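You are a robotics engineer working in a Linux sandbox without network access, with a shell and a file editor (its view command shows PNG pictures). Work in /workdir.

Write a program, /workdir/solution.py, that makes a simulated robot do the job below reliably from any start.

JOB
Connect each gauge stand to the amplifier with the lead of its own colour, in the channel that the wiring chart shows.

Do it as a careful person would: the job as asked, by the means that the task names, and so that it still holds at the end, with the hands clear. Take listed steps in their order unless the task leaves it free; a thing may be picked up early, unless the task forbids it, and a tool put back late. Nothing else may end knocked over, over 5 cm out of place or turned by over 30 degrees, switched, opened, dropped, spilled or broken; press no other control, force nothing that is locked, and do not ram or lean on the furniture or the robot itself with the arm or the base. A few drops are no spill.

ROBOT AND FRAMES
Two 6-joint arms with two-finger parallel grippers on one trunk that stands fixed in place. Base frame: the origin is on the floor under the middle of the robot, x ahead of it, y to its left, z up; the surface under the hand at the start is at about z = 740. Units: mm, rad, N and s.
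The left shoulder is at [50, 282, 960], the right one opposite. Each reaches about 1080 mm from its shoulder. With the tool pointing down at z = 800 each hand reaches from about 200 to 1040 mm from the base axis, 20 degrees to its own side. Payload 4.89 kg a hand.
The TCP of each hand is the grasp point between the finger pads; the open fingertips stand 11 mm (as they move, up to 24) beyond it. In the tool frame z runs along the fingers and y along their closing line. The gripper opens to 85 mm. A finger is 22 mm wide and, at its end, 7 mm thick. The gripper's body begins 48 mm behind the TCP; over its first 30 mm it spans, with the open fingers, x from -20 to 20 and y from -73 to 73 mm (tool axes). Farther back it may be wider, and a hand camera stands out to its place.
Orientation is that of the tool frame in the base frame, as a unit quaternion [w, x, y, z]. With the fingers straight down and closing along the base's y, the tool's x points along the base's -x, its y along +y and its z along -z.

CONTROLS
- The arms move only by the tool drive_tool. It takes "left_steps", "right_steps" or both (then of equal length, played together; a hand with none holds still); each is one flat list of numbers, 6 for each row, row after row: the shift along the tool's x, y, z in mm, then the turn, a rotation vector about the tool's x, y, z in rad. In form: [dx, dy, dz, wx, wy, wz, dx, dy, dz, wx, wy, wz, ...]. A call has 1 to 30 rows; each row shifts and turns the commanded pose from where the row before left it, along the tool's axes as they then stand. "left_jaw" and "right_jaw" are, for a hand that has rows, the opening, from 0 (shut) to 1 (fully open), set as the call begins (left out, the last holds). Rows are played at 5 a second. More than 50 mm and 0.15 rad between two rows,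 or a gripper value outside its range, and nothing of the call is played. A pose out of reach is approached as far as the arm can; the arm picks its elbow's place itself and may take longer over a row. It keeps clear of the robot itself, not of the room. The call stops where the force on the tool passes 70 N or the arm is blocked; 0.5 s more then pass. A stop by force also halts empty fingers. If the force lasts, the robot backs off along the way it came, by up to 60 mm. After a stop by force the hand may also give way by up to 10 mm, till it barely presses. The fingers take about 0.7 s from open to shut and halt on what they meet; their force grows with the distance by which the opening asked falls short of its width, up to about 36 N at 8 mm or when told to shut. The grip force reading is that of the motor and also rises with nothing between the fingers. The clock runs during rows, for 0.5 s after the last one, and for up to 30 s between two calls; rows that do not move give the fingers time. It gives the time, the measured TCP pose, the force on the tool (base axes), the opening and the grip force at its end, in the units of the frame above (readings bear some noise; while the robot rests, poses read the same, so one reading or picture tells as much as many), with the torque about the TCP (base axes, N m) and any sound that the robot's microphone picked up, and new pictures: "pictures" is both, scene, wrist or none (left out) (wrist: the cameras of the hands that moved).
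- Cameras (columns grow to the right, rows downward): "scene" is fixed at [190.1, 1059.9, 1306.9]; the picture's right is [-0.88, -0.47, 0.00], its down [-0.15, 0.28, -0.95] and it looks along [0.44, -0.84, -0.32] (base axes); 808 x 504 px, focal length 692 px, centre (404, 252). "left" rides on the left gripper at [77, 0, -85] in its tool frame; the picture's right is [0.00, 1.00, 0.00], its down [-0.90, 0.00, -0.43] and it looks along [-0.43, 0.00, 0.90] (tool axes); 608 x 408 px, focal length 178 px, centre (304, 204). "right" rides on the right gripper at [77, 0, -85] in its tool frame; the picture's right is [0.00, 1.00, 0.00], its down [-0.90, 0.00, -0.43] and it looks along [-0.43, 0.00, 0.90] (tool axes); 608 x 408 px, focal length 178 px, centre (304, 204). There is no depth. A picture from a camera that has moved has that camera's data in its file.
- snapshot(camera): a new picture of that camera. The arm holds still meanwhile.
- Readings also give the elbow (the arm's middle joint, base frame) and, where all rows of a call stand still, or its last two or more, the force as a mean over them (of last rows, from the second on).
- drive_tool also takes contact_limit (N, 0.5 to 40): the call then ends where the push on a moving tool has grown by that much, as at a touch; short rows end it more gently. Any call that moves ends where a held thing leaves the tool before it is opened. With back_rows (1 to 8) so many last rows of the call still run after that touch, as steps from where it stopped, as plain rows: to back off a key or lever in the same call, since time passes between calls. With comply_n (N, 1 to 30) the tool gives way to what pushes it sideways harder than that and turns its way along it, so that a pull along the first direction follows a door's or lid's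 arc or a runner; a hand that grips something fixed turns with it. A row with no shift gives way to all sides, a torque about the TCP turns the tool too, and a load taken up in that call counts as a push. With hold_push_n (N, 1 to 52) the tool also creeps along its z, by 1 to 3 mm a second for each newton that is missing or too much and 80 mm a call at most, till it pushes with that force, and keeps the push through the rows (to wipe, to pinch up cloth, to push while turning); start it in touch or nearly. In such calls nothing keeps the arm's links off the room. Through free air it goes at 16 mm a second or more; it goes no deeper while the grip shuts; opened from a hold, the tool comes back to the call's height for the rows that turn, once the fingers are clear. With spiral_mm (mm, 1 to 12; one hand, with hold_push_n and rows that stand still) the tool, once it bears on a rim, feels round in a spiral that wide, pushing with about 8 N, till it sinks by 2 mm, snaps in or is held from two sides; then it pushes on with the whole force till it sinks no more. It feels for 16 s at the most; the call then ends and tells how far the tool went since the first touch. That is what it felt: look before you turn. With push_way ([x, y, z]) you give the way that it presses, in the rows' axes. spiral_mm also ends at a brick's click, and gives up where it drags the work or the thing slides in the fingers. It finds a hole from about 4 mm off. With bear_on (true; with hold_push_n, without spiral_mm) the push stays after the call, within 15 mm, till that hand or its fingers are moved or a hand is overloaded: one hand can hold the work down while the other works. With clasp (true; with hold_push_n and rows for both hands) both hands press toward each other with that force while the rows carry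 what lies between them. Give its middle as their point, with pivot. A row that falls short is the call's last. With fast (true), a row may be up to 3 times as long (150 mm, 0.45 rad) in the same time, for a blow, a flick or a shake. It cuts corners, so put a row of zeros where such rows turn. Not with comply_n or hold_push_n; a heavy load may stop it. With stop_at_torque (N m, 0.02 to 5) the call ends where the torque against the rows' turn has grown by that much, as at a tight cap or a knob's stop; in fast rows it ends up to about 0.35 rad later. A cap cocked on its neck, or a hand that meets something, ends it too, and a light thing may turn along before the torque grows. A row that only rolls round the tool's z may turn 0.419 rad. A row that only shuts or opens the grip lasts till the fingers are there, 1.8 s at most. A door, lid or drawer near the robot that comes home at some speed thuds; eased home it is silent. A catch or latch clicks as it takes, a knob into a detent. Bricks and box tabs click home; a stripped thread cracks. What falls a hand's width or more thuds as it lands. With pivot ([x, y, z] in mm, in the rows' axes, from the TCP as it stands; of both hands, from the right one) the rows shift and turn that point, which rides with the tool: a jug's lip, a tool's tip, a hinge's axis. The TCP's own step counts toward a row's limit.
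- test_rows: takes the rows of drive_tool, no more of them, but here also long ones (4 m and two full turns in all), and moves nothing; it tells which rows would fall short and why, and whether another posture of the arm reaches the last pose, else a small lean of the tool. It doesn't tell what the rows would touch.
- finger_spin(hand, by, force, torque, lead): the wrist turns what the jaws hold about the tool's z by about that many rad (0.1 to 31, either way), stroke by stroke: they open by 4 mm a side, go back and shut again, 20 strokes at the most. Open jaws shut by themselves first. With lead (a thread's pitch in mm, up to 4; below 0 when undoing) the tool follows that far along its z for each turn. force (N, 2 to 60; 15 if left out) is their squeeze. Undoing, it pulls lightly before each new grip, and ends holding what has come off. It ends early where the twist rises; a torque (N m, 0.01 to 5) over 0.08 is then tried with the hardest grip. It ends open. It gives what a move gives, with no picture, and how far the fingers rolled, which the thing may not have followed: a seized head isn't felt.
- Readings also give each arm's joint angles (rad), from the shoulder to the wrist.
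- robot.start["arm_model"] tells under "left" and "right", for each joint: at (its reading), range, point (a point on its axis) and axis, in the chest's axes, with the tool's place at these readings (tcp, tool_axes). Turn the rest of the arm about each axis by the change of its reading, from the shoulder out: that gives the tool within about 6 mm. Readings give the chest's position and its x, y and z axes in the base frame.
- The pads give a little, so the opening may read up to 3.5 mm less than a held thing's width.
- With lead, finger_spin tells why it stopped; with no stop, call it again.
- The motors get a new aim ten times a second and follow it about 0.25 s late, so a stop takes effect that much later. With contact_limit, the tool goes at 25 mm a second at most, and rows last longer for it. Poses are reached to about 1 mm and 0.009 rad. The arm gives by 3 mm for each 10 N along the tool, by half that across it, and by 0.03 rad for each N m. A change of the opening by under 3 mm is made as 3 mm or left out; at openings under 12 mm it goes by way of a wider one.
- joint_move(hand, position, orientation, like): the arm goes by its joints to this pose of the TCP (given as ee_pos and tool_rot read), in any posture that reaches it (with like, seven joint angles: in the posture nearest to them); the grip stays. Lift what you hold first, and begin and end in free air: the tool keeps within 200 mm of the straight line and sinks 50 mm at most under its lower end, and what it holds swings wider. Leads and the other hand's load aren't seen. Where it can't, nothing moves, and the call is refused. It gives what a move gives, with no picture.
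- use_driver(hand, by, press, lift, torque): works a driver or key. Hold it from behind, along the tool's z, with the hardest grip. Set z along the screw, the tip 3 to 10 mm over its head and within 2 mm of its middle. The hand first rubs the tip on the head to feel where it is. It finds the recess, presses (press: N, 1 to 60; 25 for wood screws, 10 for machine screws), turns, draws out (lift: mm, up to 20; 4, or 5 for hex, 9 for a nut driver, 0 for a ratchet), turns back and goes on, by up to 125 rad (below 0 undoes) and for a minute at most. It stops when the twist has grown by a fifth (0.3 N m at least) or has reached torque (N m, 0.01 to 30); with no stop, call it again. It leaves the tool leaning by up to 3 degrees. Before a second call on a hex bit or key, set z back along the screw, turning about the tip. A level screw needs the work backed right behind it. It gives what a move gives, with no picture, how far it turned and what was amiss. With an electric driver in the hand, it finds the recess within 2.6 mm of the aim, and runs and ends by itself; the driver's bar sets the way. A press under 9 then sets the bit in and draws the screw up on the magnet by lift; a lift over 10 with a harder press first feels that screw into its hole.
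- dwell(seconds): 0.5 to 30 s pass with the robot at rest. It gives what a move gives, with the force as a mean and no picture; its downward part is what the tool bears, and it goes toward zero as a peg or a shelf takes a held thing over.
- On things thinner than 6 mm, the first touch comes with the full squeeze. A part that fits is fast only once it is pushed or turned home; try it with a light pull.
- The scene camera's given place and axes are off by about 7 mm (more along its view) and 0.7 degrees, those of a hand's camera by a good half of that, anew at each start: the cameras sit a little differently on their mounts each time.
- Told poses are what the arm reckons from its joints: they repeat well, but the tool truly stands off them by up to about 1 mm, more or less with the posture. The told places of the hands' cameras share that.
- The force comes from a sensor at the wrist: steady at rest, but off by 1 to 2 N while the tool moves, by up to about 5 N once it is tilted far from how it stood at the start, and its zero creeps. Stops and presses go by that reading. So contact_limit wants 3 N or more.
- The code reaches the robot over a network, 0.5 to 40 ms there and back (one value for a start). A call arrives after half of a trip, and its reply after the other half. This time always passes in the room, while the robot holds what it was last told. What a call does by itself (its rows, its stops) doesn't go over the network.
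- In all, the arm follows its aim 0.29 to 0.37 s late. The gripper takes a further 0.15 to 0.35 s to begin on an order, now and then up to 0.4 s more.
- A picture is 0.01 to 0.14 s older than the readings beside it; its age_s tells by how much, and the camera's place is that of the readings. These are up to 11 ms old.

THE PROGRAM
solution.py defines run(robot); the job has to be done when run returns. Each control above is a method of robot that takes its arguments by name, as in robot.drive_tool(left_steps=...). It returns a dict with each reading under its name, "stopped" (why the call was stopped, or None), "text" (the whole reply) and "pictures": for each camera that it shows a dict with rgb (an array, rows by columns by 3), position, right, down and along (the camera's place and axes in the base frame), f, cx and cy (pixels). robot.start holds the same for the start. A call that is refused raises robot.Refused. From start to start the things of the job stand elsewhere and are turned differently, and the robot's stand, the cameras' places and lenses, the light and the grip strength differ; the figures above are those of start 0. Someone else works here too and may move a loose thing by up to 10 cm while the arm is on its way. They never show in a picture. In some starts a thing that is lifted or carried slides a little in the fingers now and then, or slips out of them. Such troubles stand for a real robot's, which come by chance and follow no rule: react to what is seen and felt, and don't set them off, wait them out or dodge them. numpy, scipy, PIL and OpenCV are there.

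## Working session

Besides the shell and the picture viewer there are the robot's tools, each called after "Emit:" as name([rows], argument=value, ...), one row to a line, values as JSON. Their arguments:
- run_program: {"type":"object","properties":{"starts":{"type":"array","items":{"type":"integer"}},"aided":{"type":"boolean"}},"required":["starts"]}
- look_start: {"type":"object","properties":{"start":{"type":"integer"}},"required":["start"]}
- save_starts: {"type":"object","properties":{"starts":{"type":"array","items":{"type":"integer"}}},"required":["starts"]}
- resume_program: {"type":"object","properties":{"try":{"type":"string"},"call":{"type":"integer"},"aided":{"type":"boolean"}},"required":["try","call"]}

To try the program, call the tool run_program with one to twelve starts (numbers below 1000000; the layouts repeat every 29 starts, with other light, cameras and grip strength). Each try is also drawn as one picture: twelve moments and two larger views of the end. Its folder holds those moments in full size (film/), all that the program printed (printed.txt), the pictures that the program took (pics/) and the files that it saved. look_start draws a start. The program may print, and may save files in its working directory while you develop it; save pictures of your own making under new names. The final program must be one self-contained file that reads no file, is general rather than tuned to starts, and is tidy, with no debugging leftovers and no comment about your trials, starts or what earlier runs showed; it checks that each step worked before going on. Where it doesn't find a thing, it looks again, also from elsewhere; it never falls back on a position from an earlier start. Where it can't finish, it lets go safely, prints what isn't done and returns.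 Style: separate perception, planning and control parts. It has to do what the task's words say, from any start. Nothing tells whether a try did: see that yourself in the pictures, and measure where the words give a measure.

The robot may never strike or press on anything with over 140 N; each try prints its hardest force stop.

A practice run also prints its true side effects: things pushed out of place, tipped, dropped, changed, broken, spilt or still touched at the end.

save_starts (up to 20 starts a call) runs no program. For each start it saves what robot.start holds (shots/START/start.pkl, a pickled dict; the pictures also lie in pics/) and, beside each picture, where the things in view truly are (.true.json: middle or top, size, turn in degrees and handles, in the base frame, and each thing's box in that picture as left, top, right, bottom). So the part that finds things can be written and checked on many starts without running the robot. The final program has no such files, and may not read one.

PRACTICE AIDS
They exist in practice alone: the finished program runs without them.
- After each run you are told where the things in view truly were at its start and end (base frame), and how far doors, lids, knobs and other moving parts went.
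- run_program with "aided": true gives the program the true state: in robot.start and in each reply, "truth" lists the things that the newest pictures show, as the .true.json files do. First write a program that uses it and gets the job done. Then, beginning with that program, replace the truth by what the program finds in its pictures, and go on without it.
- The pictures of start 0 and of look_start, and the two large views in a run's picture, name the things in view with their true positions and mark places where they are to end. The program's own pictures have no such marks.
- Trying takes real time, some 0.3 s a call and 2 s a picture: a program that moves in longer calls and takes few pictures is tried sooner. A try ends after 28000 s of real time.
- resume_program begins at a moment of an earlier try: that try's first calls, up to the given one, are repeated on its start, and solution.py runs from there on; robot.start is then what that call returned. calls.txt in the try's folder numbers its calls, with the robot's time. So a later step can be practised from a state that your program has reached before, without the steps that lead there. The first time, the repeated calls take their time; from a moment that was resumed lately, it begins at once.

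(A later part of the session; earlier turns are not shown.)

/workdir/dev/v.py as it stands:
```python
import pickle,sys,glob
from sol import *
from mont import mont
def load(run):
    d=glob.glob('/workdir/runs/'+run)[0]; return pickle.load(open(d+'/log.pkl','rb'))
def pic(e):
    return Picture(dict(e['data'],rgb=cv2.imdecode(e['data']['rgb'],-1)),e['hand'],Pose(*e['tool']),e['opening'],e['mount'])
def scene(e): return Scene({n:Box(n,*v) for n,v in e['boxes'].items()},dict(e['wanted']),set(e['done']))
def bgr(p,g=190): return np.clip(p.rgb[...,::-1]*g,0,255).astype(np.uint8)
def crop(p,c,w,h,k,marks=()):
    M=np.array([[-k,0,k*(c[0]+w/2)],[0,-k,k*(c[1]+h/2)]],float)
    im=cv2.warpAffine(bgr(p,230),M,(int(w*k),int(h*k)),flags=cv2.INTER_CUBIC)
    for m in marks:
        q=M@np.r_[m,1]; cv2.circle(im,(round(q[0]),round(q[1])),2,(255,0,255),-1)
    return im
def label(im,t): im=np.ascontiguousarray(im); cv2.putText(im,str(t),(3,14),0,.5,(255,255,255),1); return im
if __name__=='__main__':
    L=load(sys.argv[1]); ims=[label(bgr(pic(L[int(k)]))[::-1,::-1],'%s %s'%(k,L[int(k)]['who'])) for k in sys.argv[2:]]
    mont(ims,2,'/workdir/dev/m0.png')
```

```bash
cd /workdir; sed -n 700,962p solution.py; sed -n 1143,1178p solution.py
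```

```text
LEAD_CHROMA = {"red": 0.7, "yellow": 0.55, "green": 0.3, "blue": 0.55}
MAP_STEP = 2.0
HIDDEN = 255


def lead_paint(picture, colour):
    """How much of each pixel a lead of this colour fills."""
    return np.clip(picture.chroma[colour] / LEAD_CHROMA[colour], 0, 1)


def bench_view(picture, boxes):
    """The pixels in which neither the gripper nor a box hides the bench."""
    shown = picture.clear > 0
    for box in boxes.values():
        for low, high in box.blocks():
            shown &= ~picture.hull_mask(box.place(lattice(*zip(low, high))), grow=2)
    return shown.astype(np.float32)


def without_plugs(picture, mask, plugs, grow=3):
    for plug in plugs:
        mask = mask * ~picture.hull_mask(barrel_rims(plug), grow)
    return mask


def plug_pattern(picture, colour, shown):
    """What a lying plug looks like: groups of (layer, points in its own frame, weight)."""
    paint = lead_paint(picture, colour) * shown
    others = np.max([picture.colour[name] for name in HUES if name != colour], axis=0) * shown
    dark = np.clip((0.75 - picture.bright) / 0.4, 0, 1) * (1 - paint) * shown
    level = [BARREL_RADIUS]
    return [(np.maximum(paint, 0.4 * others), lattice(range(-14, 15, 7), [-4.5, 0, 4.5], level), 0.75),
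            (paint, lattice([-12, -4, 4, 12], [-11.5, 11.5], level), -0.5),
            (paint, lattice([25, 30, 36, 42], [-2, 2], level), -0.4),
            (paint, lattice([-24], [-7, 7], level), -0.2),
            (dark, lattice([-25, -23], [0], level), 0.15),
            (ndimage.maximum_filter(paint, 3), lattice([-34, -39], [0], [6]), 0.2)]


def barrel_rims(plug):
    """Points round both ends of a more or less level plug's barrel."""
    angles = np.arange(24) * math.pi / 12
    across = heading(plug.yaw + math.pi / 2)
    rim = np.outer(np.cos(angles), across) + np.outer(np.sin(angles), np.cross(plug.axis, across))
    return (plug.along(np.array([[-BARREL_HALF], [BARREL_HALF]])) + BARREL_RADIUS * rim).reshape(-1, 3)


def outline_score(picture, paint, plug):
    """How sharply the paint ends along the outline that this plug's barrel would have."""
    pixels, _ = picture.project(barrel_rims(plug))
    hull = cv2.convexHull(pixels.astype(np.float32))[:, 0]
    edges = np.roll(hull, -1, axis=0) - hull
    lengths = np.linalg.norm(edges, axis=1)
    outward = edges[:, ::-1] * [1, -1] / np.maximum(lengths, 1e-6)[:, None]
    points = hull + np.multiply.outer((np.arange(6) + 0.5) / 6, edges)
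    step = picture.read(paint, points - 1.3 * outward) - picture.read(paint, points + 1.3 * outward)
    return (step.mean(axis=0) * lengths).sum() / lengths.sum()


def fit_lying_plug(picture, colour, pattern, seed, reach):
    """The plug that fits best within reach mm of a seed point on the bench."""
    shifts = np.arange(-reach, reach + 1, 3)
    places = lattice(seed[0] + shifts, seed[1] + shifts, np.arange(-12, 12) * math.pi / 12)
    start = places[np.argmax(pattern_scores(picture, pattern, places))]
    paint = pattern[1][0]

    def likeness(place):
        return pattern_scores(picture, pattern, place[None])[0]

    place, _ = polish(lambda p: likeness(p) + outline_score(picture, paint, lying_plug(colour, *p)),
                      start, (1.5, 1.5, 0.08), rounds=25)
    return lying_plug(colour, *place, likeness(place))


def boot_slide(picture, plug):
    """How far along its axis a plug's barrel and black boot show from their supposed place, and how clearly."""
    paint = picture.colour[plug.colour]
    dark = np.clip((0.75 - picture.bright) / 0.35, 0, 1) * (1 - paint)
    side = np.cross(plug.axis, picture.eye - plug.along(BOOT_END))
    side /= np.linalg.norm(side)
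    slides = np.arange(-22, 6.1, 0.5)

    def mean(layer, first, last, width):
        line = plug.along(slides[:, None] + np.linspace(first, last, 12)) + 3.2 * np.cross(side, plug.axis)
        return np.mean([picture.sample(layer, line + aside * side) for aside in (-width, 0, width)], axis=(0, 2))

    scores = (0.5 * mean(dark, BOOT_END, -BARREL_HALF, 1) + 0.5 * mean(paint, -BARREL_HALF, 0, 4)
              - 0.5 * mean(paint, BOOT_END, -BARREL_HALF, 4))
    return slides[np.argmax(scores)], scores.max()


class BenchView:
    """Pictures of the bench taken while nothing moved, and what they show together."""

    def __init__(self, boxes, seated):
        self.boxes, self.seated = boxes, seated
        self.pictures, self.shown, self.cords = [], [], []
        xs, ys = np.arange(480, 1000, MAP_STEP), np.arange(-900, 900, MAP_STEP)
        self.grid = lattice(xs, ys, [BENCH + BARREL_RADIUS]).reshape(len(xs), len(ys), 3)

    def add(self, picture):
        self.pictures.append(picture)
        self.shown.append(without_plugs(picture, bench_view(picture, self.boxes), self.seated))

    def plugs(self, colour, count, least):
        """Up to so many lying plugs of a colour; each is sought with the surer ones blanked out."""
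        found = []
        for _ in range(count):
            fits = []
            for picture, shown in zip(self.pictures, self.shown):
                pattern = plug_pattern(picture, colour, without_plugs(picture, shown, found, grow=1))
                pixels, depth = picture.project(self.grid)
                mass = cv2.GaussianBlur(picture.read(pattern[1][0], pixels) * (depth > 20), (0, 0), 6 / MAP_STEP)
                peaks = np.argwhere((mass == ndimage.maximum_filter(mass, 11)) & (mass > 0.3))
                for cell in sorted(peaks, key=lambda c: -mass[tuple(c)])[:5]:
                    plug = fit_lying_plug(picture, colour, pattern, self.grid[tuple(cell)], 9)
                    if plug.score > least and all(np.linalg.norm(plug.centre - own.centre) > 12 for own in found):
                        fits.append((plug.score - np.linalg.norm(plug.centre - picture.eye) / 1500, plug))
            found += [plug for _, plug in sorted(fits, key=lambda fit: -fit[0])[:1]]
        return found

    def mark_cords(self, loose):
        """Note for each pixel the colours of cord that it shows or may hide, one bit each."""
        self.cords = []
        for picture, shown in zip(self.pictures, self.shown):
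            bits = np.zeros(shown.shape, np.uint8)
            for bit, colour in enumerate(HUES):
                paint = without_plugs(picture, lead_paint(picture, colour) > 0.22,
                                      [plug for plug in loose if plug.colour == colour])
                bits |= paint.astype(np.uint8) << bit
            self.cords.append(np.where(shown > 0, bits, HIDDEN))

    def _agreed(self, points):
        """The bits that all pictures have at these points."""
        agreed = np.full(points.shape[:-1], HIDDEN)
        for picture, bits in zip(self.pictures, self.cords):
            pixels, depth = picture.project(points)
            agreed &= np.where(depth > 20, picture.read(bits, pixels, outside=HIDDEN, order=0), HIDDEN)
        return agreed

    def cords_over(self, points, but=None):
        """For points of the bench: whether a cord (but for one colour) lies on them, or hangs above them."""
        agreed = self._agreed(points[..., None, :] * [1, 1, 0] + np.outer(BENCH + np.arange(3, 52, 6), UP))
        others = sum(1 << bit for bit, colour in enumerate(HUES) if colour != but)
        return ((agreed & others > 0) & (agreed < HIDDEN)).any(axis=-1)

    def plain(self, least):
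        """A map of the cells where the light grey bench shows."""
        plain = np.zeros(self.grid.shape[:2], bool)
        for picture, shown in zip(self.pictures, self.shown):
            pixels, depth = picture.project(self.grid * [1, 1, 0] + BENCH * UP)
            plain |= (picture.read(picture.pale * shown, pixels) > least) & (depth > 20)
        return plain

    def bare(self):
        """A map of the cells where plain bench shows and no cord is."""
        return self.plain(0.62) & ~self.cords_over(self.grid)

    def edges(self):
        """The x of the bench's front edge, and for each side the y of its end."""
        plain = self.plain(0.55)
        _, middle = self.cells(self.boxes[AMPLIFIER].socket())
        front = np.argmax(plain[:, middle - 150:middle + 150].mean(axis=1) > 0.6)
        strip = ndimage.uniform_filter1d(plain[front + 5:front + 70].mean(axis=0), 9) > 0.3
        ends = {side: middle + side * np.argmin(np.r_[strip[middle::side][:-1], False]) for side in (1, -1)}
        return self.grid[front, 0, 0], {side: self.grid[0, end, 1] for side, end in ends.items()}

    def standing_out(self, plug):
        """How far a plug stands out from its seated place: infinity if it is gone, None if it is hidden."""
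        fits = [boot_slide(picture, plug) for picture in self.pictures
                if picture.sample(picture.clear, plug.along(np.array([-50.0, -25.0, 0.0]))).min() > 0.99
                and np.linalg.norm(picture.eye - plug.centre) < 450]
        if not fits:
            return None
        slide, clearness = max(fits, key=lambda fit: fit[1])
        return -slide if clearness > 0.25 else np.inf

    def change_at(self, box, earlier):
        """The share of a box's top and rim that looks otherwise than in an earlier view from the same places."""
        across = np.arange(-box.half_width - 12, box.half_width + 13, 3)
        points = box.place(lattice(range(0, 124, 3), across, [72]))
        changed, seen = 0, 0
        for now, then in zip(self.pictures, earlier.pictures[:2]):
            if np.linalg.norm(now.eye - box.socket()) < 480:
                clear = now.sample(now.clear, points) > 0.99
                changed += (np.abs(now.sample(now.pale, points) - then.sample(then.pale, points)) > 0.3)[clear].sum()
                seen += clear.sum()
        return changed / max(seen, len(points) / 2)

    def cells(self, points):
        cells = np.round((points[..., :2] - self.grid[0, 0, :2]) / MAP_STEP).astype(int)
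        return tuple(np.moveaxis(np.clip(cells, 0, np.array(self.grid.shape[:2]) - 1), -1, 0))


def barrel_ends(held):
    """The two arcs between which a held barrel's paint shows: its rounded front and its black boot."""
    angles = rad(10) * np.arange(-6, 7)
    arc = np.outer(np.sin(angles), ACROSS) + np.outer(np.cos(angles), np.cross(held.axis, ACROSS))
    return held.along(BARREL_HALF - 3.2) + BARREL_RADIUS * arc, held.along(-BARREL_HALF - 2) + BOOT_RADIUS * arc


def find_arc(picture, colour, arc, paint_side):
    """The middle pixel of the paint's edge that has an arc's shape, and how clear that edge is."""
    pixels, _ = picture.project(picture.tool.to_base(arc))
    inward = np.gradient(pixels, axis=0)[:, ::-1] * [1, -1]
    inward *= paint_side * np.sign(inward[:, 1].sum()) / np.linalg.norm(inward, axis=1, keepdims=True)
    across, down = np.arange(-3, 3.1, 0.2), np.arange(-12, 12.1, 0.2)
    shifts = lattice(across, down)

    def step(layer, width):
        inner, outer = (picture.read(layer, pixels + shifts[:, None] + way * width * inward) for way in (1, -1))
        return ndimage.gaussian_filter((inner - outer).mean(axis=1).reshape(len(across), -1), 2).ravel()

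    clearness = step(picture.colour[colour], 3.0)
    best = np.argmax(step(picture.chroma[colour], 1.2) * np.clip(clearness / max(0.6 * clearness.max(), 0.1), 0, 1))
    return pixels.mean(axis=0) + shifts[best], clearness[best]


def see_held(picture, held, lying):
    """How a plug sits in the fingers (tool frame), starting from a guess; None if it does not show.

    While it is lying its height is known. Once it is lifted it rather sinks than slides.
    """
    seen = [find_arc(picture, held.colour, arc, side) for arc, side in zip(barrel_ends(held), (-1, 1))]
    line = np.linspace(seen[0][0] + [0, 3], seen[1][0] + [0, 7], 24)
    hidden = sum(picture.read(picture.colour[name], line) for name in HUES if name != held.colour)
    if min(clearness for _, clearness in seen) < 0.2 or (hidden > 0.6).sum() > 1:
        return None
    spread = np.array([5, 0.7, 0.4, 0.12, 0.02] if lying else [1.2, 0.7, 2, 0.06, 0.02])
    own_axes = np.column_stack([held.axis, ACROSS, np.cross(held.axis, ACROSS)])

    def moved(slide, left, rise, pitch, yaw):
        if lying:
            rise += BARREL_HALF * abs(math.sin(pitch))
        axis = own_axes @ [1, yaw, math.tan(pitch)]
        return replace(held, centre=held.centre + own_axes @ [slide, left, rise], axis=axis / np.linalg.norm(axis))

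    def residuals(x):
        middles = [picture.project(picture.tool.to_base(arc))[0].mean(axis=0) for arc in barrel_ends(moved(*x))]
        return np.r_[np.ravel(np.subtract(middles, [pixel for pixel, _ in seen])) / 0.35, x / spread]

    fits = [optimize.least_squares(residuals, spread * [0, 0, 0, way, 0], x_scale=spread) for way in (-0.3, 0.3)]
    return moved(*min(fits, key=lambda fit: fit.cost).x)
# ----------------------------------------------------------------------------
# Planning: reach, room, grips and the next move
# ----------------------------------------------------------------------------

TILTS = (rad(20), rad(28), rad(13), rad(35))
LEANS = (0.0, rad(14), rad(-14), rad(27), rad(-27))
LONGEST_SPAN = 400.0        # between the two plugs of a lead, with the cord still slack
CARRY_HEIGHT = 90.0
LINE_UP_GAP = 25.0          # between a pin and its socket, where the hand takes its last look
HOVER = 55.0                # above a grip, where the hand takes its close look
RELEASE_OPENING = 26.0
RELAY_COST = 120.0
ORDER_COST = 250.0
LEAD_LENGTH = 260.0         # of a folded lead, from its barrels to its bend
HANGING_LENGTH = 555.0      # of a lead that hangs from a plug, down to the tip of its other pin
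ASTRIDE_OPENING = 9.0       # wider than a boot, narrower than a barrel
BRACE_RISE = 60.0
# The loop in which a hoisted lead is laid out: from the bench's front edge, and from its end.
HOIST_TRACK = ((175, 265), (175, 75), (145, 30), (105, 30), (75, 75), (75, 245))
class Scene:
    """What is known of the bench. A socket is (box name, index)."""
    boxes: dict = field(default_factory=dict)
    wanted: dict = field(default_factory=dict)      # socket to lead colour
    filled: set = field(default_factory=set)
    home: set = field(default_factory=set)          # those of the filled whose plugs are fast
    loose: list = field(default_factory=list)
    bench: BenchView = None

    def entering(self, socket, depth):
        return entering_plug(self.wanted[socket], self.boxes[socket[0]], socket[1], depth)

    def seated(self):
        return [self.entering(socket, HOME_DEPTH) for socket in self.filled]

    def free_sockets(self, colour):
        return [socket for socket, own in self.wanted.items() if own == colour and socket not in self.filled]

    def plugs(self, colour):
        return [plug for plug in self.loose if plug.colour == colour]

    def overhung(self, plug):
        """Whether a lying plug is under a seated plug's cord, which the fingers would take along with it."""
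        return any(np.linalg.norm((seated.along(np.arange(-110, 0, 5)) - plug.centre)[:, :2], axis=1).min() < 24
                   for seated in self.seated())

    def pair(self, colour):
        """For a lead that lies folded, a plug midway between its two; else None."""
        plugs = self.plugs(colour)
        if (len(plugs) < 2 or np.linalg.norm(plugs[0].centre - plugs[1].centre) > 150
                or plugs[0].axis @ plugs[1].axis < 0.5):
            return None
        axis = plugs[0].axis + plugs[1].axis
        return Plug(colour, (plugs[0].centre + plugs[1].centre) / 2, axis / np.linalg.norm(axis))
```

```bash
cd /workdir; sed -n 1505,1640p solution.py; cat dev/preset.py; sed -n 695,730p runs/028_start402/notes.txt | cut -c1-200; sed -n 240,262p runs/028_start402/notes.txt | cut -c1-200
```

```text
# ----------------------------------------------------------------------------
# Control: the arms
# ----------------------------------------------------------------------------

FULL_OPENING = 85.0
ROWS_PER_CALL = 30
ARM_STIFFNESS = 3.0     # N for each mm
BLOCKED_FORCE = 12.0    # more than the force reading is ever off


class Trouble(Exception):
    """A step did not work out."""


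class Arms:
    """Drives the hands along poses and keeps track of where each is aimed."""

    def __init__(self, robot):
        self.robot = robot
        self.readings = dict(robot.start)
        self.aims = {hand: self.pose(hand) for hand in SIDES}
        self.mounts = {hand: np.zeros(6) for hand in SIDES}
        self.zeros = {hand: np.zeros(3) for hand in SIDES}
        self.snapped = False    # a plug was heard to go home
        self.popped = False     # a plug was heard to come out

    def pose(self, hand):
        w, x, y, z = self.readings[f"{hand}_tool_rot"]
        return Pose(np.array(self.readings[f"{hand}_ee_pos"], float), Rotation.from_quat([x, y, z, w]).as_matrix())

    def force(self, hand):
        return np.array(self.readings[f"{hand}_force"], float) - self.zeros[hand]

    def tare(self, hand):
        """Take the force that a hand in free air now reads as zero."""
        self.zeros[hand] = self.zeros[hand] + self.force(hand)

    def opening(self, hand):
        return self.readings[f"{hand}_grip_width"]

    def look(self, hand):
        data = self.robot.snapshot(camera=hand)["pictures"][hand]
        return Picture(data, hand, self.pose(hand), self.opening(hand), self.mounts[hand])

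    def play(self, paths, opening=None, **options):
        """One call, with a row for each pose of each hand's path; gives why it stopped early."""
        for hand, path in paths.items():
            rows = [np.r_[before.to_tool(pose.position), turn_vector(before.axes.T @ pose.axes)]
                    for before, pose in zip([self.aims[hand], *path], path)]
            options[f"{hand}_steps"] = np.round(rows, 6).ravel().tolist()
            if opening is not None:
                options[f"{hand}_jaw"] = opening / FULL_OPENING
        reply = self.robot.drive_tool(**options)
        self.readings.update(reply)
        self.snapped |= "snap" in str(reply.get("heard"))
        self.popped |= "pop" in str(reply.get("heard"))
        for hand, path in paths.items():
            self.aims[hand] = self._aim_after(hand, path, reply["stopped"])
        return reply["stopped"]

    def _aim_after(self, hand, path, stopped):
        if not stopped:
            return path[-1]
        pose = self.pose(hand)
        if "row's line" not in stopped:
            return pose
        return min(subdivide([self.aims[hand], *path], 0.4, 0.01),
                   key=lambda aim: np.dot(pose.gap(aim), (1, 100)))

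    def follow(self, routes, step=40.0, opening=None, pause=True, **options):
        """Drive hands together through their poses; gives why they stopped early."""
        paths = {}
        for hand, poses in routes.items():
            legs = zip([self.aims[hand], *poses], poses)
            paths[hand] = [pose for leg in legs for pose in subdivide(leg, step, 0.13) + [leg[1]] * pause]
        count = max(map(len, paths.values()))
        for first in range(0, count, ROWS_PER_CALL):
            rows = range(first, min(first + ROWS_PER_CALL, count))
            part = {hand: [path[min(row, len(path) - 1)] for row in rows] for hand, path in paths.items()}
            stopped = self.play(part, opening, **options)
            if stopped:
                return stopped
        return None

    def travel(self, routes, within=6.0, **options):
        """Follow routes through free air, and make sure that the hands end within so many mm of their goals."""
        for _ in range(3):
            stopped = self.follow(routes, **options)
            if stopped:
                raise Trouble(f"the way was blocked ({stopped})")
            gaps = {hand: self.pose(hand).gap(poses[-1]) for hand, poses in routes.items()}
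            routes = {hand: routes[hand][-1:] for hand, (distance, angle) in gaps.items()
                      if distance > 1.6 or angle > 0.016}
            if not routes:
                return
            self.aims.update({hand: self.pose(hand) for hand in routes})
            if any(np.linalg.norm(self.force(hand)) > BLOCKED_FORCE for hand in routes):
                raise Trouble("a hand has run into something")
        if any(gaps[hand][0] > within for hand in routes):
            raise Trouble("a hand did not reach its place")

    def feel_along(self, hand, poses, limit, step):
        """Follow poses exactly, but stop at a touch; gives whether there was one."""
        if self.follow({hand: poses}, step, contact_limit=limit):
            return True
        if self.pose(hand).gap(poses[-1])[0] > 1.6:
            self.travel({hand: poses[-1:]})
        return False

    def set_opening(self, hand, opening):
        self.play({hand: [self.aims[hand]]}, opening)

    def shift(self, hand, shift, step=40.0, **options):
        return self.follow({hand: [self.aims[hand].moved(shift)]}, step, **options)

    def centre(self, hand, point, goal):
        """Bring a point of the tool frame onto a goal, as closely as the joints allow."""
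        for _ in range(3):
            miss = goal - self.pose(hand).to_base(point)
            if np.linalg.norm(miss) < 0.7:
                return
            self.shift(hand, miss * (1 if np.linalg.norm(miss) > 2 else 0.7))

    def feel_round(self, hand, way):
        """Press lightly along a way, and search in a spiral for a hole."""
        aim = self.aims[hand]
        self.play({hand: [aim] * 5}, hold_push_n=9, spiral_mm=5, push_way=(way @ aim.axes).tolist())
        self.aims[hand] = self.pose(hand)

    def bear_down(self, hand, force):
        """Press straight down, and keep pressing till this hand is moved again."""
        aim = self.aims[hand]
        self.play({hand: [aim] * 8}, hold_push_n=force, bear_on=True, push_way=(-UP @ aim.axes).tolist())
        self.aims[hand] = self.pose(hand).moved(-force / ARM_STIFFNESS * UP)


# preset.py RUN PIC : debug build that starts with the state logged at that picture
import sys
from v import *
L=load(sys.argv[1]); k=int(sys.argv[2]); e=L[k]; m={x['hand']:x['mount'].tolist() for x in L[:k+2]}
src=open('sol.py').read()+open('debug.py').read()+f'''
_j2=Job.__init__
def _j3(self,robot):
    _j2(self,robot); sc=self.scene
    if robot.start['time']<50: return
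    sc.boxes={{n:Box(n,*v) for n,v in { {n:tuple(map(float,v)) for n,v in e['boxes'].items()} }.items()}}
    sc.wanted={ {(a,int(b)):c for (a,b),c in e['wanted'].items()} }; sc.filled={ {(a,int(b)) for a,b in e['done']} or 'set()' }; sc.home=set(sc.filled); self.surveyed=True
    for h,v in {m}.items(): self.arms.mounts[h][:]=v
Job.__init__=_j3
'''
open('../solution.py','w').write(src)
   #436 t871.2 rt1307 look_over_bench/look_from/go L[762.7, 298.1, 985.2] F[0.2, 0.2, -0.9] w85.0 e0.5/0.008 R[762.8, -102.3, 984.9] F[-0.5, 0.1, 1.6] w84.6 e0.5/0.003  
   #437 pic68 left look_over_bench/look_from
   #438 pic69 right look_over_bench/look_from
look_over_bench [0.5s] (True, {'g1': np.float64(2.0), 'b1': np.float64(1.5), 'a3': np.float64(1.5), 'r1': np.float64(1.5), 'a2': np.float64(2.0), 'a1': np.float64(2.5), 'y1': np.float64(2.5)})
next_clearing [0.0s] None
next_move [0.1s] lim3 None   of b(824,40,0|0.86)
next_move [0.6s] lim25 b(824,40,0|0.86)->a4 L t35 s0 a-42 o13 c198 RELAYb(760,-20,0|0.00)   of b(824,40,0|0.86)
   #439 t875.6 rt1312 approach/park/go R[501.4, -450.2, 1000.5] F[-0.1, 0.6, 0.7] w84.6 e1.5/0.006  
   #440 t878.1 rt1313 approach/go L[770.0, 39.0, 821.9] F[0.1, 0.2, -0.1] w13.3 e1.2/0.007  
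   #441 pic70 left approach/look_closely
TROUBLE the blue plug is not where it was
   #442 t884.5 rt1317 free_hands L[770.9, 39.7, 955.2] F[0.3, -0.1, -0.9] w13.3 e0.2/0.008  
   #443 t887.7 rt1319 look_over_bench/look_from/go L[762.2, 298.0, 985.7] F[0.6, -0.3, -1.1] w85.0 e0.7/0.006 R[762.9, -102.5, 984.5] F[-0.3, 0.1, 1.1] w84.6 e0.8/0.004  
   #444 pic71 left look_over_bench/look_from
   #445 pic72 right look_over_bench/look_from
look_over_bench [0.5s] (True, {'g1': np.float64(2.0), 'b1': np.float64(1.5), 'a3': np.float64(1.5), 'r1': np.float64(1.5), 'a2': np.float64(1.5), 'a1': np.float64(2.5), 'y1': np.float64(3.0)})
next_clearing [0.0s] None
next_move [0.1s] lim3 None   of b(824,39,-3|0.85)
next_move [0.6s] lim25 b(824,39,-3|0.85)->a4 L t20 s0 a-60 o20 c186 RELAYb(760,-20,-3|0.00)   of b(824,39,-3|0.85)
   #446 t892.1 rt1323 approach/park/go R[500.7, -450.2, 999.9] F[-0.1, 0.6, 0.7] w84.6 e0.7/0.006  
   #447 t894.6 rt1325 approach/go L[756.0, 42.3, 822.2] F[0.4, -0.2, -0.3] w19.9 e1.5/0.006  
   #448 pic73 left approach/look_closely
TROUBLE the blue plug is not where it was
   #449 t901.0 rt1329 free_hands L[757.5, 42.6, 954.7] F[0.3, 0.1, -0.7] w19.9 e0.4/0.005  
   #450 t904.1 rt1331 look_over_bench/look_from/go L[762.6, 297.5, 984.8] F[0.3, 0.0, -1.1] w85.0 e0.5/0.009 R[762.5, -102.0, 984.0] F[-0.5, 0.1, 1.1] w84.6 e1.0/0.004  
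   #451 pic74 left look_over_bench/look_from
   #452 pic75 right look_over_bench/look_from
look_over_bench [0.5s] (True, {'g1': np.float64(1.5), 'b1': np.float64(1.5), 'a3': np.float64(1.0), 'r1': np.float64(1.5), 'a2': np.float64(1.0), 'a1': np.float64(2.0), 'y1': np.float64(3.0)})
next_clearing [0.0s] None
next_move [0.1s] lim3 None   of b(824,39,-3|0.84)
next_move [0.6s] lim25 b(824,39,-3|0.84)->a4 L t28 s0 a-60 o20 c192 RELAYb(760,-20,-3|0.00)   of b(824,39,-3|0.84)
   #453 t908.5 rt1335 approach/park/go R[501.0, -450.0, 999.8] F[-0.3, 0.6, 0.6] w84.6 e1.0/0.006  
   #454 t911.0 rt1337 approach/go L[753.6, 43.1, 822.6] F[-0.1, 0.1, -0.8] w19.9 e1.5/0.009  
   #455 pic76 left approach/look_closely
TROUBLE the blue plug is not where it was
   #456 t917.4 rt1341 free_hands L[755.1, 43.1, 955.1] F[0.0, -0.3, -0.6] w19.9 e0.3/0.010  
   #162 t329.4 rt399 press_home/park/go R[500.6, -449.7, 999.8] F[0.3, 0.8, 0.4] w85.0 e0.7/0.006  
   #163 t333.3 rt401 press_home/park/go L[500.0, 449.9, 1003.8] F[1.0, -0.1, -0.1] w84.6 e3.8/0.006  
   #164 t334.4 rt402 press_home/park/go L[500.6, 450.2, 1000.1] F[0.9, -0.4, 0.2] w84.6 e0.6/0.007  
   #165 t337.6 rt404 look_over_bench/look_from/go L[762.9, 298.2, 984.8] F[1.6, -0.2, 0.0] w84.6 e0.6/0.004 R[762.7, -100.4, 984.3] F[-0.3, 0.2, 1.0] w85.0 e1.6/0.006  
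   #166 t338.7 rt404 look_over_bench/look_from/go R[762.2, -102.4, 985.4] F[-0.1, 0.7, 1.1] w85.0 e0.7/0.004  
   #167 pic31 left look_over_bench/look_from
   #168 pic32 right look_over_bench/look_from
look_over_bench [0.8s] (True, {'g1': np.float64(2.0), 'a3': np.float64(1.5)})
next_clearing [0.0s] None
next_move [0.6s] lim3 b(817,187,-100|0.93)->b1 L t28 s134 a0 o50 c222 RELAYb(712,200,-100|0.00)   of r(698,-384,101|0.97) r(738,-371,101|0.93) y(696,511,-99|0.98) y(737,510,-99|0.94) b(776,190,-99|0.8
   #169 t343.2 rt409 approach/park/go R[500.1, -451.3, 999.8] F[0.3, 0.9, 0.4] w85.0 e1.3/0.003  
   #170 t345.5 rt411 approach/go L[810.0, 182.7, 821.7] F[1.1, 0.5, -0.1] w49.9 e1.4/0.005  
   #171 pic33 left approach/look_closely
replan [0.9s] b(817,185,-100|1.03)->b1 L t28 s134 a0 o50 c222 RELAYb(712,200,-100|0.00)
   #172 t347.7 rt413 pick/go L[809.8, 181.3, 821.9] F[1.1, 0.3, 0.5] w49.9 e1.1/0.003  
   #173 t350.0 rt415 pick L[810.3, 181.9, 785.5] F[1.1, -0.2, 0.2] w49.9 e1.9/0.003  
   #174 t351.1 rt416 pick L[810.4, 181.9, 785.6] F[1.0, 0.2, 0.2] w49.9 e2.0/0.003  
   #175 t352.2 rt416 pick L[809.3, 180.0, 786.0] F[0.8, 0.3, -0.3] w49.9 e0.3/0.003  
   #176 t354.5 rt418 pick L[809.5, 180.1, 767.2] F[0.9, 0.4, 0.0] w49.9 e0.2/0.003  
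   #177 t356.2 rt420 pick L[811.2, 179.0, 779.2] F[2.9, 0.4, 20.2] w0.0 e12.3/0.016  
TROUBLE the fingers shut to 0.0 mm, not on the plug alone
   #178 t357.9 rt423 free_hands/release L[811.8, 179.4, 778.7] F[1.0, 0.3, 0.3] w26.1 e11.9/0.016  
   #179 t359.6 rt424 free_hands/release L[809.5, 179.6, 821.7] F[1.5, 0.2, -0.2] w26.1 e0.7/0.007  
```

```bash
cd /workdir; sed -n 1003,1142p solution.py; sed -n 1179,1504p solution.py
```

```text
    def covers(self, pose):
        return self.links(pose) is not None


@dataclass(frozen=True)
class Grip:
    """How the fingers take a lying plug.

    skew turns them against the plug, which falls in line as they shut; along is
    the place on the plug, from its barrel's middle toward the pin; slack is how
    much wider than needed they open.
    """
    tilt: float
    skew: float = 0.0
    along: float = 0.0
    slack: float = 15.0

    @property
    def turn(self):
        """How far the plug swings as the fingers shut."""
        return wrap(2 * self.skew) / 2

    @property
    def thickness(self):
        return 2 * (PIN_RADIUS if self.along > BARREL_HALF else
                    CORD_RADIUS if self.along < BOOT_END else BARREL_RADIUS)

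    @property
    def can_insert(self):
        return abs(self.along) <= 8 and abs(self.skew) < rad(36)

    @property
    def opening(self):
        return round(self.thickness / math.cos(self.turn) + 21 * abs(math.tan(self.turn)) + self.slack)

    def pose(self, plug):
        """The fingertips end just above the bench and short of the barrel's front."""
        axes = tool_axes(plug.yaw + self.skew, self.tilt)
        ahead = heading(plug.yaw + self.skew)
        front, rear = np.array([(-11, 0, 24), (11, 0, 24)]) @ axes.T
        return Pose(plug.along(self.along) + (11.5 - front @ ahead) * ahead
                    + (0.7 - BARREL_RADIUS - rear[2]) * UP, axes)

    def held(self, plug):
        """The plug as it lies once the fingers have shut."""
        axis = heading(plug.yaw + self.turn)
        return replace(plug, centre=plug.along(self.along) - self.along * axis, axis=axis)

    def shut(self):
        """The same grip once the plug has fallen in line."""
        return replace(self, skew=self.skew - self.turn, slack=Grip.slack)

    def footprint(self, plug):
        """Points of the bench that the fingertips sweep as they shut."""
        sideways = np.arange(5.0, self.opening / 2 + 9, 2)
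        points = lattice(np.arange(-13, 11, 2), np.r_[sideways, -sideways], [0])
        points = plug.along(self.along) + points @ level_axes(plug.yaw + self.skew).T
        return points[np.abs((points - plug.centre) @ heading(plug.yaw + math.pi / 2)) > 8]


def grips_by_preference():
    """Every grip that is worth trying, each with its cost, the plainest first."""
    grips = []
    for (rank, tilt), back, turn, along, slack in itertools.product(
            enumerate(TILTS), (0, math.pi), (0, 15, -15, 25, -25, 34, -34, 46, -46),
            (0, -6, 7, 33, 38, -42, -60), (15, 8)):
        cost = 6 * rank + 1.5 * abs(turn) + 1.1 * abs(along) + 4 * back + 2 * (15 - slack)
        grips.append((cost, Grip(tilt, wrap(back + rad(turn)), along, slack)))
    return sorted(grips, key=lambda entry: entry[0])


def astride(plug, tilt, lean):
    """The hand's pose with a finger on each side of a plug's boot, against the barrel's rear."""
    axes = tool_axes(plug.yaw, tilt)
    corner = plug.along(-BARREL_HALF) - 4 * UP
    return Pose(corner - axes @ [-11, 0, fingertip(ASTRIDE_OPENING)], axes).rolled(plug, lean)


def cord_side(plug):
    """1 if the cord runs off to the left, -1 if to the right."""
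    return -1 if plug.axis[1] > 0 else 1


def hand_balls(pose, opening, held=None):
    """A hand at a pose as balls, with a held plug (given in the tool frame) if there is one."""
    balls = gripper_balls(opening)
    if held is not None:
        balls = np.vstack([balls, held.balls()])
    return np.column_stack([pose.to_base(balls[:, :3]), balls[:, 3]])


def with_tail(plug):
    """A seated plug as balls, with the stiff first stretch of its cord."""
    places, droops, radii = np.array([(-32, 0, 4), (-39, 1, 4), (-46, 2, 5), (-53, 4, 5)], float).T
    return np.vstack([plug.balls(), np.column_stack([plug.along(places) - np.outer(droops, UP), radii])])


def lifted(plug, back=0.0):
    """A lying plug as balls, slid back and raised to the height of the sockets."""
    return replace(plug, centre=plug.along(-back) + (SOCKET_HEIGHT - BARREL_RADIUS) * UP).balls()


def ball_gap(some, others):
    return (spatial.distance.cdist(some[:, :3], others[:, :3]) - some[:, 3:] - others[:, 3]).min()


@dataclass
class Move:
    """Take a plug, then either put it in its socket or lay it at a better spot.

    With a way, the whole lead is hoisted along those poses and laid out anew.
    """
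    plug: Plug
    hand: str
    grip: Grip
    socket: tuple
    cost: float
    lean: float = 0.0
    spot: Plug = None
    way: list = None


@dataclass
class Sweep:
    """Draw a folded lead aside, with shut fingers that are set down inside its loop."""
    plug: Plug      # midway between the lead's two
    hand: str
    poses: list


@dataclass
class Press:
    """Push a plug home from behind; the other hand holds the box down if it has a brace."""
    hand: str
    tilt: float
    lean: float
    brace: Pose = None


@dataclass
class Obstacles:
    """The boxes and plugs of a scene, but for the one plug that is being handled."""

    def __init__(self, scene, handled=None):
        blocks = [(box, block) for box in scene.boxes.values() for block in box.blocks()]
        self.origins = np.array([box.place([0, 0, 0]) for box, _ in blocks])[:, None]
        self.axes = np.array([level_axes(box.yaw) for box, _ in blocks])
        self.low, self.high = np.array([block for _, block in blocks]).transpose(1, 0, 2)[:, :, None]
        self.plugs = [*map(with_tail, scene.seated()), *(plug.balls() for plug in scene.loose if plug is not handled)]

    def room(self, balls):
        """The least gap between some balls and any obstacle."""
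        local = (balls[:, :3] - self.origins) @ self.axes
        gap = (np.linalg.norm(local - np.clip(local, self.low, self.high), axis=2) - balls[:, 3]).min()
        return min(gap, ball_gap(balls, np.vstack(self.plugs))) if self.plugs else gap

    def route(self, start, goal, opening, held=None):
        """Poses from start to goal: straight if there is room, else higher or farther out."""
        ends = min(self.room(hand_balls(pose, opening, held)) for pose in (start, goal))
        best = (-np.inf, None)
        for lift, back in sorted(itertools.product((0, 30, 80, 160), (0, 30, 70)), key=sum):
            top = min(start.position[2], goal.position[2]) + lift
            vias = [pose.moved([-back, 0, max(0, top - pose.position[2])]) for pose in (start, goal)]
            poses = [start, *vias, goal] if lift or back else [start, goal]
            room = min(self.room(hand_balls(pose, opening, held)) for pose in subdivide(poses, 15, 0.12))
            if room >= min(14, ends - 1):
                return poses[1:]
            best = max(best, (room, poses[1:]), key=lambda entry: entry[0])
        return best[1]


class Planner:
    """Chooses grips, spots and the order of the work."""

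    def __init__(self, scene, reach):
        self.scene, self.reach = scene, reach
        self.grips = grips_by_preference()
        self.failures = []      # moves that came to nothing
        self.relayed = None     # the last move that only brought a plug to a better spot
        self.cleared = []       # the colours of the leads that were put aside, once for each time
        self.at_work = None     # the hand that is already over the plug
        self.cord_limit = 0     # how many points under the fingertips may have cord on them

    def picks(self, plug, obstacles, usable=lambda grip: True):
        """The grips that have room at a plug and trap no cord, with their costs, the plainest first."""
        failed = {replace(move.grip, slack=0) for move in self.failures if move.plug.colour == plug.colour
                  and np.linalg.norm(move.plug.centre - plug.centre) < 8}
        cord_limit = self.cord_limit + 50 * self.scene.overhung(plug)   # a cord in the air gives way
        for cost, grip in self.grips:
            if not usable(grip) or replace(grip, slack=0) in failed or abs(wrap(plug.yaw + grip.skew)) > rad(150):
                continue
            balls = hand_balls(grip.pose(plug), grip.opening)
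            if (all(obstacles.room(balls + [0, 0, lift, 0]) > 1.5 for lift in (0, HOVER / 2, HOVER))
                    and ball_gap(balls, plug.balls()) > 2.5
                    and (not grip.turn or obstacles.room(grip.held(plug).balls()) > 0)
                    and self.scene.bench.cords_over(grip.footprint(plug)).sum() <= cord_limit):
                yield cost, grip

    def hands_for(self, *poses):
        """The hands that reach all these poses: first the one at work, else the nearer one."""
        side = sum(pose.position[1] - 300 * pose.axes[1, 2] for pose in poses)
        return (hand for hand in sorted(SIDES, key=lambda hand: (hand != self.at_work, -SIDES[hand] * side))
                if all(self.reach[hand].covers(pose) for pose in poses))

    def lean_at(self, socket, pose):
        """The least sideways lean with which a hand that is at a socket keeps clear of the boxes, or None."""
        home, fixed = self.scene.entering(socket, HOME_DEPTH), Obstacles(replace(self.scene, loose=[]))
        best = (-4.0, None)
        for lean in LEANS:
            leant = pose.rolled(home, lean)
            before = leant.moved(-(HOME_DEPTH + LINE_UP_GAP) * home.axis)
            poses = [leant, leant.raised(HOVER / 2), leant.raised(HOVER), leant.toward(before, 0.5),
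                     *(before.moved(rise * UP) for rise in np.linspace(-12, CARRY_HEIGHT - 35, 4))]
            room = min(fixed.room(hand_balls(pose, RELEASE_OPENING)) for pose in poses)
            if room > 1:
                return lean
            best = max(best, (room, lean), key=lambda entry: entry[0])
        return best[1]

    def inserters(self, socket):
        """The hands and tilts with which a socket can be reached, each with the lean that it takes."""
        home, ways = self.scene.entering(socket, HOME_DEPTH), {}
        for tilt in TILTS:
            pose = Grip(tilt).pose(home)
            lean = self.lean_at(socket, pose)
            if lean is not None:
                ways.update({(hand, tilt): lean for hand in self.hands_for(pose.rolled(home, lean))})
        return ways

    def direct(self, plug, socket, obstacles):
        """The best move that takes a plug straight to its socket, or None."""
        if self.scene.overhung(plug):
            return None
        inserters, home = self.inserters(socket), self.scene.entering(socket, HOME_DEPTH)
        for cost, grip in itertools.islice(self.picks(plug, obstacles, lambda grip: grip.can_insert), 30):
            pick = grip.pose(plug)
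            for hand in self.hands_for(pick, pick.moved(HOVER * UP), grip.shut().pose(home)):
                if (hand, grip.tilt) in inserters:
                    return Move(plug, hand, grip, socket, cost, inserters[hand, grip.tilt])
        return None

    def spot_for(self, move, plug):
        """A bare place, clear of all sockets, from which the move's plug (now as given) can go to its own."""
        bench, grip = self.scene.bench, move.grip.shut()
        obstacles = Obstacles(replace(self.scene, filled=set(self.scene.wanted)), move.plug)
        places = lattice(np.arange(520, 900, 12), np.arange(-480, 481, 20), plug.yaw + rad(30) * np.arange(-6, 6))
        places = places[(np.abs(wrap(places[:, 2])) < rad(115)) & (np.abs(wrap(places[:, 2] + grip.skew)) < rad(150))]
        costs = (np.linalg.norm(places[:, :2] - plug.centre[:2], axis=1)
                 + 0.4 * np.linalg.norm(places[:, :2] - self.scene.entering(move.socket, 0).centre[:2], axis=1)
                 + 80 * np.abs(wrap(places[:, 2] - plug.yaw)))
        for other in self.scene.seated():
            if other.colour == plug.colour:
                span = np.linalg.norm(places[:, :2] - other.centre[:2], axis=1)
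                costs += 20 * np.clip(span - LONGEST_SPAN, 0, None)
        ahead, left, _ = np.vstack([lattice(range(-24, 25, 4), range(-28, 29, 4), [0]),
                                    lattice(range(-48, 53, 4), (-8, -4, 0, 4, 8), [0])]).T
        cos, sin = np.cos(places[:, 2:]), np.sin(places[:, 2:])
        points = np.stack([places[:, :1] + cos * ahead - sin * left,
                           places[:, 1:2] + sin * ahead + cos * left], axis=-1)
        costs += 6 * (~bench.bare()[bench.cells(points)]).sum(axis=1)
        inserters = self.inserters(move.socket)
        for index in np.argsort(costs)[:1500]:
            spot = lying_plug(plug.colour, *places[index])
            # The cord may swing the plug part of the way back once it is let go.
            swung = lying_plug(plug.colour, *places[index, :2], spot.yaw + 0.6 * wrap(plug.yaw - spot.yaw))
            pose = grip.pose(spot)
            if (not self.scene.overhung(spot)
                    and all(obstacles.room(hand_balls(Grip(TILTS[0]).pose(lying), 29)) > 10 for lying in (spot, swung))
                    and obstacles.room(np.vstack([hand_balls(pose, grip.opening), spot.balls(), lifted(spot)])) > 6
                    and self.reach[move.hand].covers(pose.moved(HOVER * UP))
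                    and any(self.reach[hand].covers(Grip(tilt).pose(swung).moved([15, -20 * SIDES[hand], HOVER]))
                            for hand, tilt in inserters)):
                return spot
        return None

    def relay(self, plug, socket, obstacles):
        """A move that only brings a plug to a better spot, or None."""
        tried = set()
        for cost, grip in itertools.islice(self.picks(plug, obstacles), 30):
            pick = grip.pose(plug)
            for hand in self.hands_for(pick, pick.moved(HOVER * UP)):
                kind = (hand, abs(grip.skew) > math.pi / 2)
                if kind not in tried:
                    tried.add(kind)
                    move = Move(plug, hand, grip, socket, cost + RELAY_COST)
                    move.spot = self.spot_for(move, plug)
                    if move.spot is not None:
                        return move
        return None

    def way_out(self, move):
        """How far a plug has to slide back before it is lifted, to come out from under cords and seated plugs."""
        places, obstacles = np.arange(move.grip.along + 9, PIN_TIP + 3, 2), Obstacles(self.scene, move.plug)
        covered = places[self.scene.bench.cords_over(move.plug.along(places))]
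        back = PIN_TIP + 20 - covered[0] if len(covered) else 0
        while back < 50 and obstacles.room(lifted(move.plug, back)) < 2:
            back += 10
        return back

    def covering(self, colour, other):
        """The share of another loose lead that this one is drawn over as it is plugged in."""
        scene = self.scene
        ends = [plug.centre[1] for plug in scene.plugs(colour)
                + [scene.entering(socket, 0) for socket in scene.free_sockets(colour)]]
        ys = np.ravel([plug.along(np.linspace(-LEAD_LENGTH, PIN_TIP, 30))[:, 1] for plug in scene.plugs(other)])
        return np.exp(-np.abs(ys - np.clip(ys, min(ends), max(ends))) / 40).sum() / 60

    def lead_order(self, but=None):
        """The order of the leads not yet begun in which they cover each other least, and how much that is."""
        waiting = [colour for colour in HUES if len(self.scene.free_sockets(colour)) == 2 and colour != but]
        cover = {pair: self.covering(*pair) for pair in itertools.permutations(waiting, 2)}
        return min((sum(cover[pair] for pair in itertools.combinations(order, 2)), order)
                   for order in itertools.permutations(waiting))[::-1]

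    def misorder(self, plug, socket):
        """What it costs to begin a folded lead with this plug and socket.

        The socket on the lead's own side comes first. It takes the rear plug, so that the other
        stays clear of the boxes. A lead from far out gives its front plug: the rear one would
        shove the other into the cords that are already there.
        """
        pair = self.scene.pair(plug.colour)
        if pair is None:
            return 0.0
        side = cord_side(pair)
        ys = [side * self.scene.entering(free, 0).centre[1] for free in self.scene.free_sockets(plug.colour)]
        own_side = side * self.scene.entering(socket, 0).centre[1] == max(ys)
        rear = side * np.cross(pair.axis, plug.centre - pair.centre)[2] > 0
        far_out = side * pair.centre[1] - max(ys) > 200
        return ORDER_COST * (2 * (not own_side) + (rear == far_out))

    def urgency(self, plug, socket):
        """Low for what should go first: what is begun, then the one that will cover least."""
        if len(self.scene.free_sockets(plug.colour)) == 1:
            return -4 * ORDER_COST
        if self.relayed is not None and (socket, plug.colour) == (self.relayed.socket, self.relayed.plug.colour):
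            if plug is min(self.scene.plugs(plug.colour),
                           key=lambda own: np.linalg.norm(own.centre - self.relayed.spot.centre)):
                return -ORDER_COST
        return 3 * ORDER_COST * self.lead_order()[0].index(plug.colour) + self.misorder(plug, socket)

    def sweep(self, pair):
        """A free way out to the bench's end for a folded lead that lies on the bench, or None.

        The fingers first run along the loop to its bend. A sharp turn before that would drag
        one strand only.
        """
        bench, side = self.scene.bench, cord_side(pair)
        front, ends = bench.edges()
        start, bend = pair.along(np.array([-50.0, 10 - LEAD_LENGTH]))[:, :2]
        end = np.array([front + 150, ends[side] + 10 * side])
        if bend[0] < front + 12:
            return None
        fixed, sweeps = Obstacles(replace(self.scene, loose=[])), []

        def crossing(pose, half_width):
            sole = lattice(range(-12, 13, 3), range(-half_width, half_width + 1, 2), [0])
            return bench.cords_over(pose.to_base(sole), but=pair.colour).any()

        for lane in front + np.arange(40, 131, 15):
            join, leave = bend[1] + side * (30 + 2.5 * abs(lane - bend[0])), end[1] - 220 * side
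            points = [start, bend, *([(lane, join), (lane, leave)] if side * join < side * leave else []), end]
            poses = [Pose(np.r_[point, BENCH + fingertip(0) + 2], tool_axes(pair.yaw, 0)) for point in points]
            fine = [poses[0], *subdivide(poses, 20, 1)]
            if all(fixed.room(hand_balls(pose, 0)) > 5 and not crossing(pose, 8) for pose in fine):
                cost = abs(lane - front - 85) + 600 * np.mean([crossing(pose, 34) for pose in fine])
                sweeps += [(cost, Sweep(pair, hand, poses)) for hand in itertools.islice(self.hands_for(*poses), 1)]
        return min(sweeps, key=lambda entry: entry[0])[1] if sweeps else None

    def hoist(self, plug, obstacles):
        """A move that lifts a lead clear of all others by one plug and lays it out at the bench's end, or None."""
        side = cord_side(plug)
        front, ends = self.scene.bench.edges()
        track = np.array(HOIST_TRACK) * [1, -side] + [front, ends[side]]
        laid = np.r_[0, np.cumsum(np.linalg.norm(np.diff(track, axis=0), axis=1))]
        spot, yaw = lying_plug(plug.colour, *track[-1], -side * math.pi / 2), -side * rad(20)

        def over(point, height):
            return Pose(np.r_[point, BENCH + height] + 45 * heading(yaw), tool_axes(yaw, rad(60)))

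        for cost, grip in itertools.islice(self.picks(plug, obstacles, lambda grip: grip.can_insert), 10):
            way = [over((front + 120, plug.along(-LEAD_LENGTH / 3)[1]), HANGING_LENGTH + 80),
                   over(track[0], HANGING_LENGTH + 80)]
            down = grip.shut().pose(spot)
            for point, share in zip(track, laid / laid[-1]):
                low = down.moved(np.r_[point - track[-1], 12])
                way.append(over(point, HANGING_LENGTH).toward(low, share))
            pick = grip.pose(plug)
            if min(obstacles.room(hand_balls(pose, grip.opening)) for pose in way) > 10:
                for hand in self.hands_for(pick, pick.moved(CARRY_HEIGHT * UP), *way):
                    return Move(plug, hand, grip, (plug.colour, 0), cost, spot=spot, way=way)
        return None

    def next_clearing(self):
        """If the leads would bury each other in any order, the sweep or hoist that does most against that.

        Only a lead that lies on the far side from its stand goes aside.
        """
        scene, buried = self.scene, self.lead_order()[1]
        self.at_work, self.cord_limit = None, 3
        gains = [(buried - self.lead_order(but=pair.colour)[1], pair) for pair in filter(None, map(scene.pair, HUES))
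                 if cord_side(pair) * (scene.boxes[pair.colour].y - scene.boxes[AMPLIFIER].y) < 0]
        for gain, pair in sorted(gains, key=lambda entry: -entry[0]):
            if gain > 0.03 and self.cleared.count(pair.colour) < 3:
                hoists = (self.hoist(plug, Obstacles(scene, plug)) for plug in scene.plugs(pair.colour))
                way = self.sweep(pair) or min(filter(None, hoists), key=lambda move: move.cost, default=None)
                if way is not None:
                    return way
        return None

    def replan(self, move, plug):
        """A move anew for its plug as that is now seen, with the same hand if it will do."""
        self.at_work = move.hand
        obstacles = Obstacles(self.scene, plug)
        if move.way:
            return self.hoist(plug, obstacles)
        return self.direct(plug, move.socket, obstacles) or self.relay(plug, move.socket, obstacles)

    def next_move(self, cord_limit):
        """The cheapest move among the most urgent ones, or None."""
        self.at_work, self.cord_limit = None, cord_limit
        pairs = [(self.urgency(plug, socket), plug, socket)
                 for plug in self.scene.loose for socket in self.scene.free_sockets(plug.colour)]
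        best = (np.inf, None)
        for urgency, plug, socket in sorted(pairs, key=lambda pair: pair[0]):
            if urgency >= best[0]:
                break
            obstacles = Obstacles(self.scene, plug)
            move = self.direct(plug, socket, obstacles)
            if move is None and urgency + RELAY_COST < best[0]:
                move = self.relay(plug, socket, obstacles)
            if move is not None and urgency + move.cost < best[0]:
                best = (urgency + move.cost, move)
        return best[1]

    def brace(self, socket, hand, other, pose):
        """Where a shut hand can press on the amplifier while the other, at a pose, pushes a plug in."""
        box, obstacles = self.scene.boxes[socket[0]], Obstacles(self.scene)
        arm = self.reach[other].links(pose)
        if arm is None:
            return None
        arm, best = np.vstack([arm, hand_balls(pose, 9)]), (12.0, None)
        for ahead, left, yaw, tilt in itertools.product((20, 45, 85), (-0.6, 0, 0.5), (15, 40, 65, 90), (5, 20, 35)):
            axes = tool_axes(rad(-SIDES[hand] * yaw), rad(tilt))
            brace = Pose(box.place([ahead, left * box.offsets[socket[1]], 72]) - axes @ [11, 0, 24], axes)
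            links = self.reach[hand].links(brace.moved(BRACE_RISE * UP))
            if links is not None and all(obstacles.room(np.vstack([links, hand_balls(brace, 0)]) + [0, 0, lift, 0]) > 8
                                         for lift in (12, 50)):
                gap = min(ball_gap(np.vstack([links - [0, 0, BRACE_RISE, 0], hand_balls(brace, 0)])
                                   + [0, 0, lift, 0], arm) for lift in (0, BRACE_RISE))
                best = max(best, (min(gap, 50 + 20 * left - abs(ahead - 45) / 10), brace), key=lambda entry: entry[0])
        return best[1]

    def press(self, socket, hand):
        """How to push a plug home: with this hand if it will do, and with the light amplifier held down."""
        self.at_work, home = hand, self.scene.entering(socket, HOME_DEPTH)
        leans = {tilt: self.lean_at(socket, astride(home, tilt, 0)) for tilt in TILTS[:2]}
        ways = [Press(hand, tilt, lean) for tilt, lean in leans.items() if lean is not None
                for hand in self.hands_for(astride(home, tilt, lean))]
        if socket[0] == AMPLIFIER:
            offset = CHANNEL_OFFSETS[socket[1]]
            for way in sorted(ways, key=lambda way: SIDES[way.hand] * offset < 0):
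                way.brace = self.brace(socket, other_hand(way.hand), way.hand, astride(home, way.tilt, way.lean))
                if way.brace is not None:
                    return way
        return ways[0] if ways else None
```

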